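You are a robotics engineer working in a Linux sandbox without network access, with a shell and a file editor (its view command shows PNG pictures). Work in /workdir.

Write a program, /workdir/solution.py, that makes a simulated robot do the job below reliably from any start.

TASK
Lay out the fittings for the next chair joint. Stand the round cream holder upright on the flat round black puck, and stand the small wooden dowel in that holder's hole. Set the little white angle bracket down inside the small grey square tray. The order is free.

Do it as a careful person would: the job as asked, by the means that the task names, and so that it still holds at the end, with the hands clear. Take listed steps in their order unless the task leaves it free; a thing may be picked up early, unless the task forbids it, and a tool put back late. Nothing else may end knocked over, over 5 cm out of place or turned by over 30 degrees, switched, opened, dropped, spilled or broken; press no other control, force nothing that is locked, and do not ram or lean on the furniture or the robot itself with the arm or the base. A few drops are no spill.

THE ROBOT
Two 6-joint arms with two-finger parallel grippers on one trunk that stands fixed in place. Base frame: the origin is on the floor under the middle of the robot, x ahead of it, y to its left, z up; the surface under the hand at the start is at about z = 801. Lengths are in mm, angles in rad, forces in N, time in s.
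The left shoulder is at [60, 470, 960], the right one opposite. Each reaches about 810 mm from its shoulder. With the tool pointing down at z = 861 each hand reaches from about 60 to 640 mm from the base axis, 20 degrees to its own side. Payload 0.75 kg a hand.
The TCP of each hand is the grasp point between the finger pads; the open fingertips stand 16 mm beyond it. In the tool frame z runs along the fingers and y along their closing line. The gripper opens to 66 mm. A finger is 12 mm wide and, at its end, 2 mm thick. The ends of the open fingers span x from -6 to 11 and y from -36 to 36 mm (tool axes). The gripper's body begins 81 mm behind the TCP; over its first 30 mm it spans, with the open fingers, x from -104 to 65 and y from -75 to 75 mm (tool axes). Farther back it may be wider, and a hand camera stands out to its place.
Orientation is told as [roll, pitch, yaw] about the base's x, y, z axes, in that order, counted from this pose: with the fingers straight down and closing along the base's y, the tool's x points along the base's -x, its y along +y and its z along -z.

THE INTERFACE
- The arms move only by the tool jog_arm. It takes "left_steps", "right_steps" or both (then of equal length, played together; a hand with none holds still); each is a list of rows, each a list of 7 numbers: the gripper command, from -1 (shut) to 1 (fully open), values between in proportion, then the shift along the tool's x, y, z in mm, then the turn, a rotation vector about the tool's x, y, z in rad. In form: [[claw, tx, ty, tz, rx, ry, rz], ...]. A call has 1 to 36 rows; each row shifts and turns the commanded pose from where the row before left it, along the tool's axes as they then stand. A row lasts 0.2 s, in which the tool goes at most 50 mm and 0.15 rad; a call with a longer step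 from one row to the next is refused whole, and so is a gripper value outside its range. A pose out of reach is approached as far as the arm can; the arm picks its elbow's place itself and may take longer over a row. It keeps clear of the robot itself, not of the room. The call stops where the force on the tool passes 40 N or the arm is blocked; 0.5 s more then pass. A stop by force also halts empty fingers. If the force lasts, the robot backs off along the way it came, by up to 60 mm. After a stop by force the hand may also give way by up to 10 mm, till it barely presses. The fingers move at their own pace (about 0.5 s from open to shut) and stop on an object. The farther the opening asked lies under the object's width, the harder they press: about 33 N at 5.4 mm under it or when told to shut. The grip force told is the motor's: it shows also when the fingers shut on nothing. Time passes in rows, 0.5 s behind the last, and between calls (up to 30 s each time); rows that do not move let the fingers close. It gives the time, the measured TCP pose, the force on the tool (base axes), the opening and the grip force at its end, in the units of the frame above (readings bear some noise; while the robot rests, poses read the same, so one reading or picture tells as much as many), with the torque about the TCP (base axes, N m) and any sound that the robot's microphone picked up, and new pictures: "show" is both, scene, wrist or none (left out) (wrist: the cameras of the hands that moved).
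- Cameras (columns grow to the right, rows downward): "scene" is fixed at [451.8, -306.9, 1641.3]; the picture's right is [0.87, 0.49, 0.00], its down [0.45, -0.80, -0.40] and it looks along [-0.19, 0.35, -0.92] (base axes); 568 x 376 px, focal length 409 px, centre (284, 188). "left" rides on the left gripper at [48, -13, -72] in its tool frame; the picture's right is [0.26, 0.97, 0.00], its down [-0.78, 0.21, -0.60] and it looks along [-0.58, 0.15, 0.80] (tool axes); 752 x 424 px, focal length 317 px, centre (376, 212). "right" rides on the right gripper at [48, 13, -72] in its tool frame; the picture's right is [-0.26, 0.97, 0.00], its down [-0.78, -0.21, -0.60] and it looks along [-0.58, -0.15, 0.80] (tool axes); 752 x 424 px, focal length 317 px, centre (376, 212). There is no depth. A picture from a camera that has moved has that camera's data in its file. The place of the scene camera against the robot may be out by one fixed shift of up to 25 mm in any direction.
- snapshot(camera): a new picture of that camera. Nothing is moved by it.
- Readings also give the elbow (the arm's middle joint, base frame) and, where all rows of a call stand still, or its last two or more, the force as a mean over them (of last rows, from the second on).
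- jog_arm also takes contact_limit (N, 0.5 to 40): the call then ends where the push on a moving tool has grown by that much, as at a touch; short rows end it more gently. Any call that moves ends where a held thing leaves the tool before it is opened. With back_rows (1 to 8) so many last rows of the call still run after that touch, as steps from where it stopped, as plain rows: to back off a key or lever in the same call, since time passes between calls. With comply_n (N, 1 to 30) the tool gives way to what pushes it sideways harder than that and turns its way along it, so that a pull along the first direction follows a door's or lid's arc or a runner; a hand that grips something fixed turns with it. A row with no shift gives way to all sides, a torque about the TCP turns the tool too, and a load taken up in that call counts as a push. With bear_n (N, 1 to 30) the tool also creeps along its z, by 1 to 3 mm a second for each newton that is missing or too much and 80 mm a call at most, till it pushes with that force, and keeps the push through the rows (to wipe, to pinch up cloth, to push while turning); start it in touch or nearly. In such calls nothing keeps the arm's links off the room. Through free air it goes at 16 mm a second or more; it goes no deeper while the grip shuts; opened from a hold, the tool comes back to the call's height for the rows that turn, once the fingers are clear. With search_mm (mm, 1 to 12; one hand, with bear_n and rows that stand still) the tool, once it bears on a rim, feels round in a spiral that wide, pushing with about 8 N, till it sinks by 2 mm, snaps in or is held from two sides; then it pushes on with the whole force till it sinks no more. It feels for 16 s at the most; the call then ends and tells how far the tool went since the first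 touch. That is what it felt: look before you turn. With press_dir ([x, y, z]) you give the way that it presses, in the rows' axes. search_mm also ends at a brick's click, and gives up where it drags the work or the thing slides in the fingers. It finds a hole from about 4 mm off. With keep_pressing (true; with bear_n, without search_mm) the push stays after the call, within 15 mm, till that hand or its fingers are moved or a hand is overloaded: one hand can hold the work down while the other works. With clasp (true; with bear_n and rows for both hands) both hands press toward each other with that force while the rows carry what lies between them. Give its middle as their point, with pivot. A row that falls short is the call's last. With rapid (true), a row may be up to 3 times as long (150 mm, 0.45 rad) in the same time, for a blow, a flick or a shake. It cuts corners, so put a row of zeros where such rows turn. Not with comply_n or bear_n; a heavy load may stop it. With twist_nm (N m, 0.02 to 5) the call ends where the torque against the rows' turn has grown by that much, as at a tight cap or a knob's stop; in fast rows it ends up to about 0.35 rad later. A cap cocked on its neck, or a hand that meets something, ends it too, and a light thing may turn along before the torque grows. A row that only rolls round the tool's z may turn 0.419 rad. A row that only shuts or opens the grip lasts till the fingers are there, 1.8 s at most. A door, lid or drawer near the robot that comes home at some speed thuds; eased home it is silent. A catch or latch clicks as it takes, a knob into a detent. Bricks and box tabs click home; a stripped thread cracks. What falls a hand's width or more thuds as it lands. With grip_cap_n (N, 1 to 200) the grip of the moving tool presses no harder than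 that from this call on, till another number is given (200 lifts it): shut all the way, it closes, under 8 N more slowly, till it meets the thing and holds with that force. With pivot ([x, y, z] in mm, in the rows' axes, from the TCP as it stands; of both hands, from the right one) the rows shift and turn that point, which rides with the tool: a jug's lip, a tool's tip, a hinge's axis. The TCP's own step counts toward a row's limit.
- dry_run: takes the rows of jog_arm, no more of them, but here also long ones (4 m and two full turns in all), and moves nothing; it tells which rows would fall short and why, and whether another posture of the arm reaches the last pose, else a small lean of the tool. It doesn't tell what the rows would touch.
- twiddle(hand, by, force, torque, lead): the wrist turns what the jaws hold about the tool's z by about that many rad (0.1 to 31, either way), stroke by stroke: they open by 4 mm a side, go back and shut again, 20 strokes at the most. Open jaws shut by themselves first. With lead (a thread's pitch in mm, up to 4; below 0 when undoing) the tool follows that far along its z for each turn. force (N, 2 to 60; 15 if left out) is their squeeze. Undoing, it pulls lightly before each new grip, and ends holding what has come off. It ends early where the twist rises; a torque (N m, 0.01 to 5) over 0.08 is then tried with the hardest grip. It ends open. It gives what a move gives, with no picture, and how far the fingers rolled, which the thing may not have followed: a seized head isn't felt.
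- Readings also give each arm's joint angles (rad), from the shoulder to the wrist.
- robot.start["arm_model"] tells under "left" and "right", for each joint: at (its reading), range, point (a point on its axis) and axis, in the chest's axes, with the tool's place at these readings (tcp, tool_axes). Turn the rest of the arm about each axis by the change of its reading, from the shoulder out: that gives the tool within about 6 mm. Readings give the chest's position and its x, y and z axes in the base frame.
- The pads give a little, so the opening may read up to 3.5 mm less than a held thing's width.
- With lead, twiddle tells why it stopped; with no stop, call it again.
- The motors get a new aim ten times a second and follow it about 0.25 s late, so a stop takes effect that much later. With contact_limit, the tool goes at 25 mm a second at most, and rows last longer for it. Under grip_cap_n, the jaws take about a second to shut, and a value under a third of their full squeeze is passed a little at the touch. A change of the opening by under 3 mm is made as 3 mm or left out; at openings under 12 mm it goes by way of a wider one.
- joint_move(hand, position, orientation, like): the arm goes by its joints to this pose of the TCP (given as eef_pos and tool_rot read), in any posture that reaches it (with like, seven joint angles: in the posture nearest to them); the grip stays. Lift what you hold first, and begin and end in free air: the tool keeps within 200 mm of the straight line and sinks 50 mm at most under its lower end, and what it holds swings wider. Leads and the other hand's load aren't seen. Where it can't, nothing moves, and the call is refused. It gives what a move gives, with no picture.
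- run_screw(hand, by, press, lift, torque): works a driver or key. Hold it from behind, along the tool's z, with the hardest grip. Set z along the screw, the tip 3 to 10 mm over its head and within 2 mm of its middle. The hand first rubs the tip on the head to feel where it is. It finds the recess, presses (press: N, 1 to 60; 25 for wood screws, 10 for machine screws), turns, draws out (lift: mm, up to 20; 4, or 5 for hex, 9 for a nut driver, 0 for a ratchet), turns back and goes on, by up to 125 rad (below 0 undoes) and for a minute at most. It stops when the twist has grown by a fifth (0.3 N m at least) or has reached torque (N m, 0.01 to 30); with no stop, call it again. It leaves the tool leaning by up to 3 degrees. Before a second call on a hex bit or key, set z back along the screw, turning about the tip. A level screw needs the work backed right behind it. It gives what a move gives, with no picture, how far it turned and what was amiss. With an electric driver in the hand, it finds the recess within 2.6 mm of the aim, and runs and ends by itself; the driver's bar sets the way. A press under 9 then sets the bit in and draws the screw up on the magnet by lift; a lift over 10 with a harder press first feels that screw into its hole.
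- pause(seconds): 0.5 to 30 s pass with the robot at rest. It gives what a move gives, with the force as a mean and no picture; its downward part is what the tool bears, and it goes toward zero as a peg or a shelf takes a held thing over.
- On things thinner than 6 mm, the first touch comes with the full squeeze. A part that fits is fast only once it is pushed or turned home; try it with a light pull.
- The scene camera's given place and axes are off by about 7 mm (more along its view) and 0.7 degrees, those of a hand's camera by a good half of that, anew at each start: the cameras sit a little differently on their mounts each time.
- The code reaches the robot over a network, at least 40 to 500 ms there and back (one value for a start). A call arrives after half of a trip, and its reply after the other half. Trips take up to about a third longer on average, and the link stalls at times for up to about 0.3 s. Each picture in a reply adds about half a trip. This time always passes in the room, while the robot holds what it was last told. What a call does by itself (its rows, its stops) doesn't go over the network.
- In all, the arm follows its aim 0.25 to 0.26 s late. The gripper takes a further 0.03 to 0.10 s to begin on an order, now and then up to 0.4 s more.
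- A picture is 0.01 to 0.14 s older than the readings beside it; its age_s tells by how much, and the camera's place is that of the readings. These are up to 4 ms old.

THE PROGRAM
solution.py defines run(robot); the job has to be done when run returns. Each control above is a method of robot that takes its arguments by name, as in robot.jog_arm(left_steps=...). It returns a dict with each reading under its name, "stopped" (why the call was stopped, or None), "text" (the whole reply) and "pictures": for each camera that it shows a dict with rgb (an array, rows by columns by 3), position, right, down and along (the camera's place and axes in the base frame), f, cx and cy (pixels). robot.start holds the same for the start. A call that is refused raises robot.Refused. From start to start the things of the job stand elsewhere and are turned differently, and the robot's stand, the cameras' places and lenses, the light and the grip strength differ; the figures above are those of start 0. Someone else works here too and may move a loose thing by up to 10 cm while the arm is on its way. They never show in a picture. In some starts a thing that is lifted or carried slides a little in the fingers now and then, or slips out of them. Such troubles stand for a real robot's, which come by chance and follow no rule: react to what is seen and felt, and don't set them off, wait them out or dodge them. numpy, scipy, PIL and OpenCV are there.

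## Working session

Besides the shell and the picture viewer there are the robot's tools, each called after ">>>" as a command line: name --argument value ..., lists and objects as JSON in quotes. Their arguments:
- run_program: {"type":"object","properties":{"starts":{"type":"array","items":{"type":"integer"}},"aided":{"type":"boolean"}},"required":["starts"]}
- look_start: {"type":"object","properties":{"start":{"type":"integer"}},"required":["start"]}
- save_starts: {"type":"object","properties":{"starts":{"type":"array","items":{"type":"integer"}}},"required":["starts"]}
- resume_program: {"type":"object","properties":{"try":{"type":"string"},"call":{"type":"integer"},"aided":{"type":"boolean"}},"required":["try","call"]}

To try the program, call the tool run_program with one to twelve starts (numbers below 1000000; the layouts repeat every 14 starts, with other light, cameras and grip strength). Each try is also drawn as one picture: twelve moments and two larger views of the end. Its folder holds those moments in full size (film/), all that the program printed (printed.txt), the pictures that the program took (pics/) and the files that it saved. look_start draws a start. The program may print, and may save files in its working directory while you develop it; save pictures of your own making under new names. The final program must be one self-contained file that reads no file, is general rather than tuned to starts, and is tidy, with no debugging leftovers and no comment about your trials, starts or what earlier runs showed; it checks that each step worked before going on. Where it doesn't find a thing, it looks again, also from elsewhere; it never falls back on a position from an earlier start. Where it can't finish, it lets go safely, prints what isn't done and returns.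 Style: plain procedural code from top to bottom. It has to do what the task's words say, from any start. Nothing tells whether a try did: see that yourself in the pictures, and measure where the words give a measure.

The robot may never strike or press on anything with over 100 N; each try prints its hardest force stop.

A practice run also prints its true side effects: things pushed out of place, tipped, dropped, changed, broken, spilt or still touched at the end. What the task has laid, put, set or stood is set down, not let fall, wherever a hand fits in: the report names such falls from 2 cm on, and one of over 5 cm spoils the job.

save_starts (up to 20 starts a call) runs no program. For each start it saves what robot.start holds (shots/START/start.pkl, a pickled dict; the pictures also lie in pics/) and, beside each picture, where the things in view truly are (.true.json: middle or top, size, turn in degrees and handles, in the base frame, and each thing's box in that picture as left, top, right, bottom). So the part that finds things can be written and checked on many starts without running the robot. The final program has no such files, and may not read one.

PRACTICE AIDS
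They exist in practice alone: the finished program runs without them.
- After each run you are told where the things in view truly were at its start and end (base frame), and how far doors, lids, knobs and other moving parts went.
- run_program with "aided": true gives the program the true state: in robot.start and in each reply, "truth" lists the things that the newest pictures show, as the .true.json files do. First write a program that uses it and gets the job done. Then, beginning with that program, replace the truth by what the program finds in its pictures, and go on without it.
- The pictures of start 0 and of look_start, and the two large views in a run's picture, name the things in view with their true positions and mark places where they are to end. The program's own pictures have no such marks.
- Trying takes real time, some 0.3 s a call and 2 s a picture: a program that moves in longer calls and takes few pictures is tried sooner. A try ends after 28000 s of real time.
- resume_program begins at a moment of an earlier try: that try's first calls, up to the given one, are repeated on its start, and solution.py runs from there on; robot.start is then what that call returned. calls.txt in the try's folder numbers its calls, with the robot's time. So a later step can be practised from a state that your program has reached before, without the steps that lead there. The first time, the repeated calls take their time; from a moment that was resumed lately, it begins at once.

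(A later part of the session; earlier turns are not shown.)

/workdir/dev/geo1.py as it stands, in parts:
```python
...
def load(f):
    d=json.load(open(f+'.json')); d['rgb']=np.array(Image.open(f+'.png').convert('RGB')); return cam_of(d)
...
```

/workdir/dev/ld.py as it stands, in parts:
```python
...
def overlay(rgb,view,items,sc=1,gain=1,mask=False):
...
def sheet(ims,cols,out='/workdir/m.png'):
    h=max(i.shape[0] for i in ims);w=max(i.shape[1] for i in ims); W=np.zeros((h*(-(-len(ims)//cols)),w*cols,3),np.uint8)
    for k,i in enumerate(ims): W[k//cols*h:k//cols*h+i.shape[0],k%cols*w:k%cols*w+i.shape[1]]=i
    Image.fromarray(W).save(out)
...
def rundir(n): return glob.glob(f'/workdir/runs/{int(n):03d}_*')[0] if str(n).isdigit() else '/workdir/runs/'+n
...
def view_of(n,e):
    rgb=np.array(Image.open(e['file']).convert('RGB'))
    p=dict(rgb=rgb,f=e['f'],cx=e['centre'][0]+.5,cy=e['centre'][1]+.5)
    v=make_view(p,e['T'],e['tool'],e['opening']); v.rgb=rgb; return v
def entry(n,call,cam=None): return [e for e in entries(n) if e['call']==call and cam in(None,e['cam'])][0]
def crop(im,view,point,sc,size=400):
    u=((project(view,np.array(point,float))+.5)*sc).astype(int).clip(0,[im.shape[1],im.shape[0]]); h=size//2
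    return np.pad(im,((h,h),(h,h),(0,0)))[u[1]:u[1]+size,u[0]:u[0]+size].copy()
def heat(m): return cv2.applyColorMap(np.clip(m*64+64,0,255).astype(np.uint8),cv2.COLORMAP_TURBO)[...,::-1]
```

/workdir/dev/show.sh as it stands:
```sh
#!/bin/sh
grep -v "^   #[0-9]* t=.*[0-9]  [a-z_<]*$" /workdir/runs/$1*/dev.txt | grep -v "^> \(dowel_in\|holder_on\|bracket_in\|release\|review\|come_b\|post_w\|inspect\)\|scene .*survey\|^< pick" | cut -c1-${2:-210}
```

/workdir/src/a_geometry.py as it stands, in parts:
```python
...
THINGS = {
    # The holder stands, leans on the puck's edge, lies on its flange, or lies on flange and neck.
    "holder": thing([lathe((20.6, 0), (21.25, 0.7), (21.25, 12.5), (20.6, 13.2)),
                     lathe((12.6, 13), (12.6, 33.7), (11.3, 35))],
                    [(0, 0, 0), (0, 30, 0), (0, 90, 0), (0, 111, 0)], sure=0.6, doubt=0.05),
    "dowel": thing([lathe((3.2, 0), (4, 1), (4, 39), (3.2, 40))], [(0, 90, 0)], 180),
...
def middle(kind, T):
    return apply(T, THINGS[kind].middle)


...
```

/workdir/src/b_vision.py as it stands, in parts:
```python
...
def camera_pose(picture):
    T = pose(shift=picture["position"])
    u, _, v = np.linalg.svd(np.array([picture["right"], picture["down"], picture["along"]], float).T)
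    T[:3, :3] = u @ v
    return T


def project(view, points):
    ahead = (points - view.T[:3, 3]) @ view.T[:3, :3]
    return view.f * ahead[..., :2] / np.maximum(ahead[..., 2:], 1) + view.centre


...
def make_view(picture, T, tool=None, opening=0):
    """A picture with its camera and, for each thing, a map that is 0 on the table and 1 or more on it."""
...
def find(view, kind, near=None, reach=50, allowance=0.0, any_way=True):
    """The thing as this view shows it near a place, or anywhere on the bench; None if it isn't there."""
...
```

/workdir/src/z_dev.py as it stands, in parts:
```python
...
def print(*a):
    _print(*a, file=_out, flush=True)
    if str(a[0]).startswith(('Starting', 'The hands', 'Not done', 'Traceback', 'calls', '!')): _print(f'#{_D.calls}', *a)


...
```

```bash
cd /workdir; for r in 025 026; do echo == $r; dev/show.sh $r 175 | grep -v "^       \(puck\|tray\|bracket\)\|bracket\|tray" | head -52; done; python3 - <<'E'
import sys; sys.path.insert(0,'dev')
from ld import *
for r in ('025_start46','026_start49'):
    L=pickle.load(open(rundir(r)+'/log.pkl','rb')); last=None
    for e in L:
        c={k:e['truth'][k]['centre'] for k in ('dowel','holder','puck') if k in e['truth']}
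        if 'dowel' in c and c['dowel']!=last: print(r,e['call'],e['who'],c); last=c['dowel']
E
```

```text
== 025
  fit #0 fingers 1.00 | [-2.  -2.9  1.1][-0.   0.1  0.2] find_mount
  fit #0 fingers 0.77 | [  5.8  -4.6 -12. ][ 0.2  0.  -0.5] find_mount
  find #14 left holder 1.2s 0.70 way 3 [596.4  73.5 816.2] tilt [-1.5  0.9  0. ] true [597.  62. 820.] err [-0.6 11.5 -3.8] spot<inspect<review
  find #19 left holder 1.0s 0.71 way 3 [596.1  74.7 813.9] tilt [-2.  -0.7  0. ] true [597.  62. 820.] err [-0.9 12.7 -6.1] without_others<inspect<do_one
  find #19 left puck 0.2s 0.97 way 0 [592.5  11.9 801.6] tilt [-1.1  2.4 -0. ] true [586.   1. 808.] err [ 6.5 10.9 -6.4] spot<inspect<do_one
> pick holder
  find #24 left holder 1.2s 0.82 way 3 [596.9  63.3 822.6] tilt [-2.   0.5  0. ] true [597.  62. 820.] err [-0.1  1.3  2.6] spot<approach<pick
  fit #27 holder 0.86 | [0.9 0.1 0.9][-0.   0.2 -0.1] refine<pick<do_one
       holder [598.7  66.6 822.2] true [597.  62. 820.] err [1.7 4.6 2.2]
  fit #30 holder 0.88 | [ 0.9 -0.2  1.3][-0.1 -0.  -0.1] refine<pick<do_one
       holder [599.8  66.3 823.5] true [597.  62. 820.] err [2.8 4.3 3.5]
   #41 lower [600.2  83.  827.7] 3.1/15.6 2.6/13.0 2.0/12.5 0.6/10.7 1.2/10.2 1.5/3.9 1.5/2.2 0.5/2.3 0.7/2.2 1.2/1.8 0.8/-1.3 F [6.4, -3.4, 3.7] pick<do_one
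   #70 lower [489.1 120.  823.5] 2.5/50.0 1.4/48.4 1.1/48.4 1.0/46.9 1.1/44.2 1.2/41.8 0.9/38.7 1.2/35.9 0.0/34.4 0.3/32.5 0.6/31.1 0.4/29.4 0.5/27.7 1.2/27.5 1.8/26.3 0.6/24.
  find #85 left holder 1.2s 0.93 way 0 [471.3 121.6 818.3] tilt [-0.4 -0.1 -0. ] true [476. 109. 819.] err [-4.7 12.6 -0.7] spot<inspect<review
< dowel_in_holder = False
< holder_on_puck = False
> search dowel
  find #89 left holder 0.9s 0.87 way 1 [448.6 126.1 826.7] tilt [ 0.2  0.2 -0. ] true [476. 109. 819.] err [-27.4  17.1   7.7] without_others<search<do_one
  find #89 left dowel 1.1s 1.00 way 0 [189.3 -60.7 838.4] tilt [-0. -0. -0.] true [598.  82. 805.] err [-408.7 -142.7   33.4] search<do_one
> pick dowel
  find #92 left holder 0.0s NONE without_others<approach<pick
  find #92 left dowel 0.0s NONE spot<approach<pick
  find #92 left dowel 0.1s NONE spot<approach<pick
> search dowel
  find #95 left holder 0.8s 0.84 way 1 [456.  124.1 818.9] tilt [ 0.1  1.2 -0. ] true [476. 109. 819.] err [-20.   15.1  -0.1] without_others<search<approach
  find #95 left dowel 1.1s 1.00 way 0 [186.6 -78.  821.3] tilt [0.1 0.  0. ] true [598.  82. 805.] err [-411.4 -160.    16.3] search<approach<pick
  find #99 left holder 0.0s NONE without_others<approach<pick
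  find #99 left dowel 0.0s NONE spot<approach<pick
  find #99 left dowel 0.0s NONE spot<approach<pick
> search dowel
  find #103 left holder 0.9s 0.84 way 1 [462.9 118.2 810.1] tilt [-2.4 -1.3 -0. ] true [476. 109. 819.] err [-13.1   9.2  -8.9] without_others<search<approach
  find #103 left dowel 1.0s 1.00 way 0 [187.3 -76.5 822.3] tilt [-0.1 -0.  -0. ] true [598.  82. 805.] err [-410.7 -158.5   17.3] search<approach<pick
  find #107 left holder 0.0s NONE without_others<approach<pick
  find #107 left dowel 0.0s NONE spot<approach<pick
  find #107 left dowel 0.1s NONE spot<approach<pick
> search dowel
  find #111 left holder 1.0s 0.86 way 3 [468.  115.7 803.2] tilt [2.9 1.8 0. ] true [476. 109. 819.] err [ -8.    6.7 -15.8] without_others<search<approach
  find #111 left dowel 1.3s 1.00 way 0 [191.1 -52.7 846.3] tilt [-0. -0. -0.] true [598.  82. 805.] err [-406.9 -134.7   41.3] search<approach<pick
  find #114 left holder 0.0s NONE without_others<approach<pick
  find #114 left dowel 0.1s NONE spot<approach<pick
  find #114 left dowel 0.2s NONE spot<approach<pick
> search dowel
  find #117 left holder 1.4s 0.83 way 1 [461.9 117.5 811.4] tilt [-1.  -1.1 -0. ] true [476. 109. 819.] err [-14.1   8.5  -7.6] without_others<search<approach
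  find #117 left dowel 1.2s 1.00 way 0 [186.7 -76.5 822.1] tilt [ 0.1 -0.   0. ] true [598.  82. 805.] err [-411.3 -158.5   17.1] search<approach<pick
  find #121 left holder 0.0s NONE without_others<approach<pick
  find #121 left dowel 0.1s NONE spot<approach<pick
  find #121 left dowel 0.2s NONE spot<approach<pick
> search dowel
  find #125 left holder 1.1s 0.85 way 1 [456.1 124.  819.2] tilt [ 0.2  1.4 -0. ] true [476. 109. 819.] err [-19.9  15.    0.2] without_others<search<approach
  find #125 left dowel 1.2s 1.00 way 0 [190.5 -51.9 847.5] tilt [ 0.1 -0.  -0. ] true [598.  82. 805.] err [-407.5 -133.9   42.5] search<approach<pick
Starting afresh: the dowel's pose stays unclear.
  find #131 left holder 1.5s 0.92 way 0 [474.4 121.9 816.6] tilt [-0.2 -0.3 -0. ] true [476. 109. 819.] err [-1.6 12.9 -2.4] spot<inspect<review
== 026
  fit #0 fingers 0.87 | [ 5.7 -2.2 -6.6][ 0.1  0.1 -0.1] find_mount
  fit #0 fingers 0.79 | [ 3.3 -0.5 -4.4][ 0.4  0.1 -0.8] find_mount
  find #14 left holder 2.4s 0.72 way 3 [468.5  58.2 825.1] tilt [-0.3 -0.3  0. ] true [478.  70. 820.] err [ -9.5 -11.8   5.1] spot<inspect<review
  find #20 right holder 1.4s 0.66 way 2 [492.8  80.2 805.9] tilt [ 2.1 -2.2  0. ] true [478.  70. 820.] err [ 14.8  10.2 -14.1] without_others<inspect<do_one
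  find #20 right puck 0.2s 0.93 way 0 [526.6  29.5 792.7] tilt [-1.8  0.8 -0. ] true [519.  22. 808.] err [  7.6   7.5 -15.3] spot<inspect<do_one
> pick holder
  find #27 left holder 1.6s 0.82 way 3 [475.3  60.2 827.2] tilt [-2.3 -0.5 -0. ] true [478.  70. 820.] err [-2.7 -9.8  7.2] spot<approach<pick
  fit #32 holder 0.88 | [-2.1 -1.3 -3. ][0.6 0.2 0.6] refine<pick<do_one
       holder [472.3  62.8 824.2] true [478.  70. 820.] err [-5.7 -7.2  4.2]
  fit #35 holder 0.91 | [-0.8 -0.5 -0.3][0.3 0.3 0.1] refine<pick<do_one
       holder [471.7  61.6 824. ] true [478.  70. 820.] err [-6.3 -8.4  4. ]
   #43 lower [458.4  71.4 828.4] 1.6/12.9 1.4/12.0 1.3/11.0 0.2/8.8 2.4/4.0 1.7/3.3 1.2/1.1 1.4/0.2 F [-6.5, 6.9, 5.3] pick<do_one
   #69 lower [449.1  80.  823.5] 0.6/45.1 0.8/42.8 0.8/40.6 1.1/38.7 1.1/37.0 1.3/34.1 0.7/32.4 1.0/30.7 1.0/28.8 1.2/27.1 1.2/25.9 1.1/24.7 1.0/23.8 1.5/23.0 1.8/22.2 1.7/21.
  find #81 left holder 1.7s 0.74 way 0 [447.7  76.7 826.9] tilt [-6.1  2.6 -0. ] true [454.  89. 824.] err [ -6.3 -12.3   2.9] spot<inspect<review
< dowel_in_holder = False
< holder_on_puck = False
> pick dowel
  find #85 left holder 0.0s NONE without_others<approach<pick
  find #85 left dowel 0.0s NONE spot<approach<pick
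  find #85 left dowel 0.2s NONE spot<approach<pick
> search dowel
  find #88 left holder 1.2s 0.84 way 0 [444.1  93.5 848.7] tilt [-10.    5.2  -0. ] true [454.  89. 824.] err [-9.9  4.5 24.7] without_others<search<approach
  find #88 left dowel 0.7s NONE search<approach<pick
  find #91 left holder 1.2s 0.83 way 0 [455.5  87.6 841.1] tilt [-8.4  8.6  0. ] true [454.  89. 824.] err [ 1.5 -1.4 17.1] without_others<search<approach
  find #91 left dowel 0.3s NONE search<approach<pick
  find #94 left holder 0.8s 0.67 way 1 [464.7  73.  804.3] tilt [-0.6 -2.   0. ] true [454.  89. 824.] err [ 10.7 -16.  -19.7] without_others<search<approach
  find #94 left dowel 0.2s NONE search<approach<pick
  find #97 left holder 1.2s 0.88 way 0 [455.5 102.6 842.2] tilt [-8.8  5.9 -0. ] true [454.  89. 824.] err [ 1.5 13.6 18.2] without_others<search<approach
  find #97 left dowel 0.5s NONE search<approach<pick
  find #102 right holder 1.4s 0.87 way 0 [458.8  85.1 811.4] tilt [-1.   3.4  0. ] true [454.  89. 824.] err [  4.8  -3.9 -12.6] without_others<search<approach
  find #102 right dowel 0.8s 0.81 way 0 [199.5   5.  846.4] tilt [ 0.8  0.  -0. ] true [449.  72. 805.] err [-249.5  -67.    41.4] search<approach<pick
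  find #109 left holder 0.0s NONE without_others<approach<pick
  find #109 left dowel 0.1s NONE spot<approach<pick
  find #109 left dowel 0.4s NONE spot<approach<pick
> search dowel
  find #112 left holder 2.0s 0.85 way 0 [444.9  93.5 848.3] tilt [-9.4  4.7 -0. ] true [454.  89. 824.] err [-9.1  4.5 24.3] without_others<search<approach
  find #112 left dowel 1.0s NONE search<approach<pick
  find #115 left holder 1.4s 0.83 way 0 [456.   87.5 841. ] tilt [-8.4  8.5  0. ] true [454.  89. 824.] err [ 2.  -1.5 17. ] without_others<search<approach
  find #115 left dowel 0.4s NONE search<approach<pick
  find #118 left holder 1.5s 0.70 way 1 [462.3  79.5 811.6] tilt [-2.2 -1.2 -0. ] true [454.  89. 824.] err [  8.3  -9.5 -12.4] without_others<search<approach
  find #118 left dowel 0.3s NONE search<approach<pick
  find #121 left holder 1.4s 0.89 way 0 [454.6 104.5 843.2] tilt [-8.2  5.   0. ] true [454.  89. 824.] err [ 0.6 15.5 19.2] without_others<search<approach
  find #121 left dowel 0.6s NONE search<approach<pick
  find #126 right holder 1.9s 0.88 way 0 [452.7  76.7 819.1] tilt [-0.9  4.  -0. ] true [454.  89. 824.] err [ -1.3 -12.3  -4.9] without_others<search<approach
  find #126 right dowel 1.1s 0.82 way 0 [200.1   5.5 846.4] tilt [ 0.6 -0.  -0. ] true [449.  72. 805.] err [-248.9  -66.5   41.4] search<approach<pick
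  find #132 left holder 0.0s NONE without_others<approach<pick
  find #132 left dowel 0.1s NONE spot<approach<pick
  find #132 left dowel 0.4s NONE spot<approach<pick
> search dowel
  find #135 left holder 1.5s 0.88 way 0 [444.9  93.6 848.2] tilt [-10.4   5.8  -0. ] true [454.  89. 824.] err [-9.1  4.6 24.2] without_others<search<approach
  find #135 left dowel 0.7s NONE search<approach<pick
  find #138 left holder 1.7s 0.84 way 0 [455.8  87.5 841.5] tilt [-8.7  8.3  0. ] true [454.  89. 824.] err [ 1.8 -1.5 17.5] without_others<search<approach
025_start46 14 inspect<review {'dowel': [601.0, 81.0, 812.0], 'holder': [597.0, 62.0, 820.0], 'puck': [586.0, 1.0, 808.0]}
025_start46 80 survey<review {'dowel': [598.0, 82.0, 805.0], 'holder': [476.0, 109.0, 819.0], 'puck': [533.0, -42.0, 808.0]}
026_start49 14 inspect<review {'dowel': [463.0, 85.0, 812.0], 'holder': [478.0, 70.0, 820.0], 'puck': [519.0, 22.0, 808.0]}
026_start49 78 survey<review {'dowel': [449.0, 72.0, 805.0], 'holder': [454.0, 89.0, 824.0], 'puck': [519.0, 22.0, 808.0]}
```

```bash
cd /workdir/dev; python3 - <<'E'
from ld import *
r='025_start46'
e=entry(r,89); v=view_of(r,e); f=find(v,'dowel')
a=overlay(v.rgb,v,[(THINGS['dowel'].parts,f.T,(255,0,0))],1,1.3,True); a2=heat(v.maps['dowel'])
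e=entry(r,80); v=view_of(r,e); c=np.array([598,82,805.]); g=find(v,'dowel',c,40,allowance=.6); print(g and (g.score,middle('dowel',g.T)))
b=crop(overlay(v.rgb,v,[(THINGS['dowel'].parts,g.T,(255,0,0))] if g else [],4,1.3),v,c,4,424); b2=crop(cv2.resize(heat(v.maps['dowel']),None,fx=4,fy=4),v,c,4,424)
r='026_start49'; e=entry(r,81); v=view_of(r,e)
sheet([a,a2,np.hstack([b,b2])[:,:752],v.rgb],2)
E
```

```text
None
```

View /workdir/m.png

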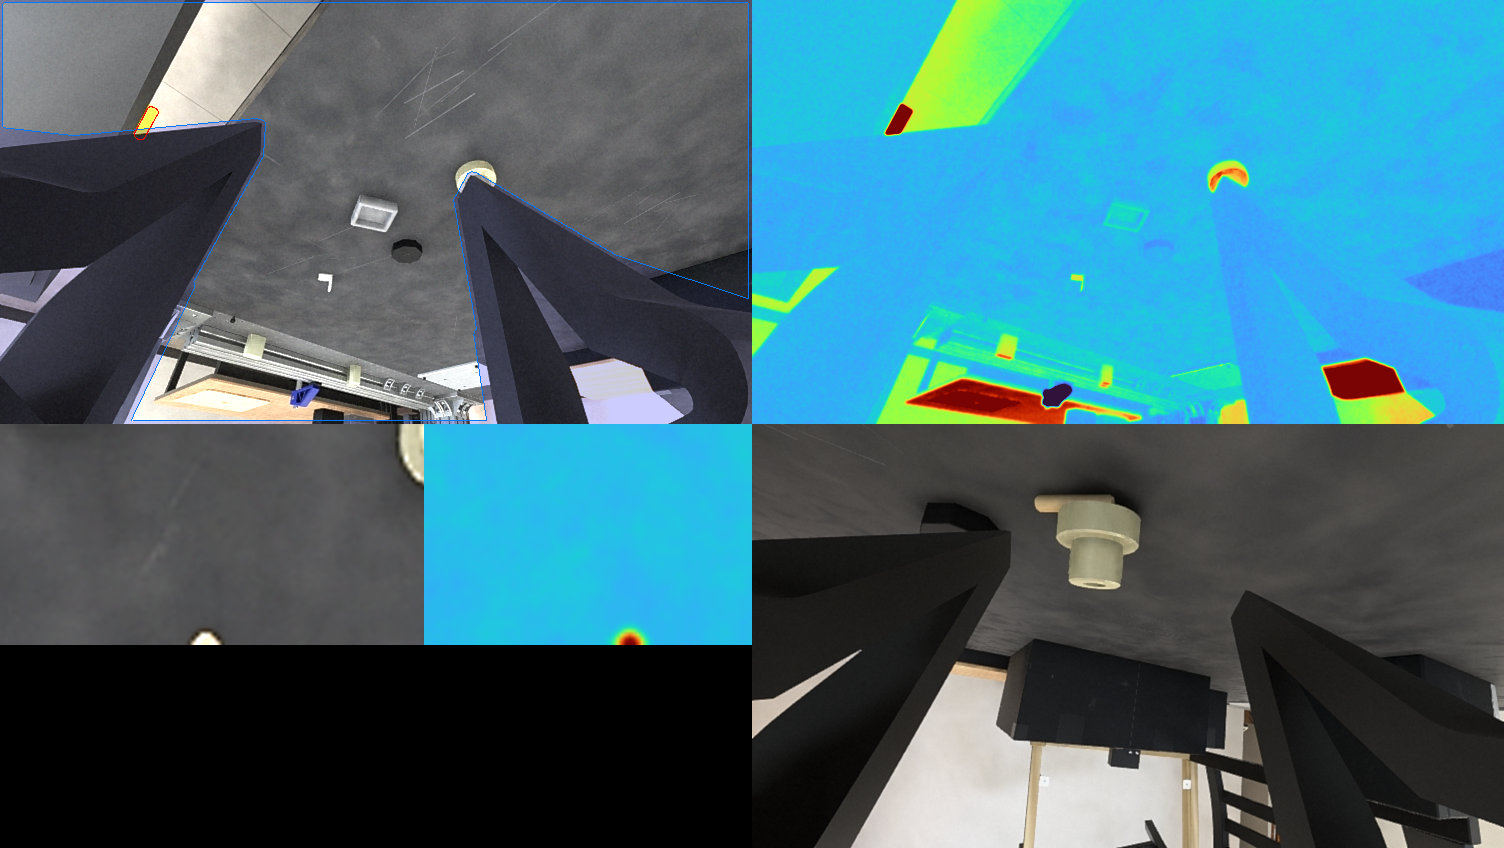

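```bash
cd /workdir/dev; python3 - <<'E'
from ld import *
# what the scene camera covers at table height, over saved starts
xs,ys=np.arange(200,781,40),np.arange(-400,401,50)
cov=np.zeros((len(xs),len(ys)))
for s in range(60):
    st=pickle.load(open(f'/workdir/shots/{s}/start.pkl','rb')); p=st['pictures']['scene']; v=make_view(p,camera_pose(p))
    for i,x in enumerate(xs):
        for j,y in enumerate(ys):
            u=project(v,np.array([x,y,805.])); cov[i,j]+= (u>12).all() and (u<np.array(p['rgb'].shape[1::-1])-12).all()
print('    ',' '.join(f'{y:4d}' for y in ys))
for x,r in zip(xs,cov): print(f'{x:4d}',' '.join(f'{int(c/.6):4d}' for c in r))
E
grep -l "> search" /workdir/runs/01[5-9]*/dev.txt | xargs grep -H "> search" | sort | uniq -c
```

```text
     -400 -350 -300 -250 -200 -150 -100  -50    0   50  100  150  200  250  300  350  400
 200   78   81   88   98   98  100  100  100  100  100  100  100  100   96   93   90   81
 240   78   80   88   98  100  100  100  100  100  100  100  100  100   98   95   90   83
 280   78   80   88  100  100  100  100  100  100  100  100  100  100   98   96   90   83
 320   76   83   88   96  100  100  100  100  100  100  100  100  100   98   96   90   81
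 360   73   85   88   90  100  100  100  100  100  100  100  100   98   98   95   88   78
 400   75   85   86   90   98  100  100  100  100  100  100  100   98   98   91   81   75
 440   70   80   86   90   98  100  100  100  100  100  100  100   96   95   86   80   76
 480   60   73   78   88   95   98  100  100  100  100  100   96   93   88   83   78   76
 520   55   63   71   81   93   98   98  100  100  100   96   93   91   85   81   78   75
 560   53   60   61   70   81   95   98  100  100   95   93   88   85   81   80   76   70
 600   40   53   58   61   71   80   91   90   90   90   86   81   80   78   76   71   68
 640   36   41   50   55   63   73   73   78   81   83   83   81   80   76   73   66   65
 680   26   33   43   46   50   56   65   68   71   75   75   73   71   71   70   60   58
 720   23   25   26   38   41   45   48   50   55   56   63   65   66   66   63   60   53
 760   15   18   21   28   35   35   41   48   46   50   50   60   58   58   56   50   43
      1 /workdir/runs/015_start13/dev.txt:> search dowel
      1 /workdir/runs/019_start42/dev.txt:> search bracket
      1 /workdir/runs/019_start42/dev.txt:> search holder
      2 /workdir/runs/019_start42/dev.txt:> search tray
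```

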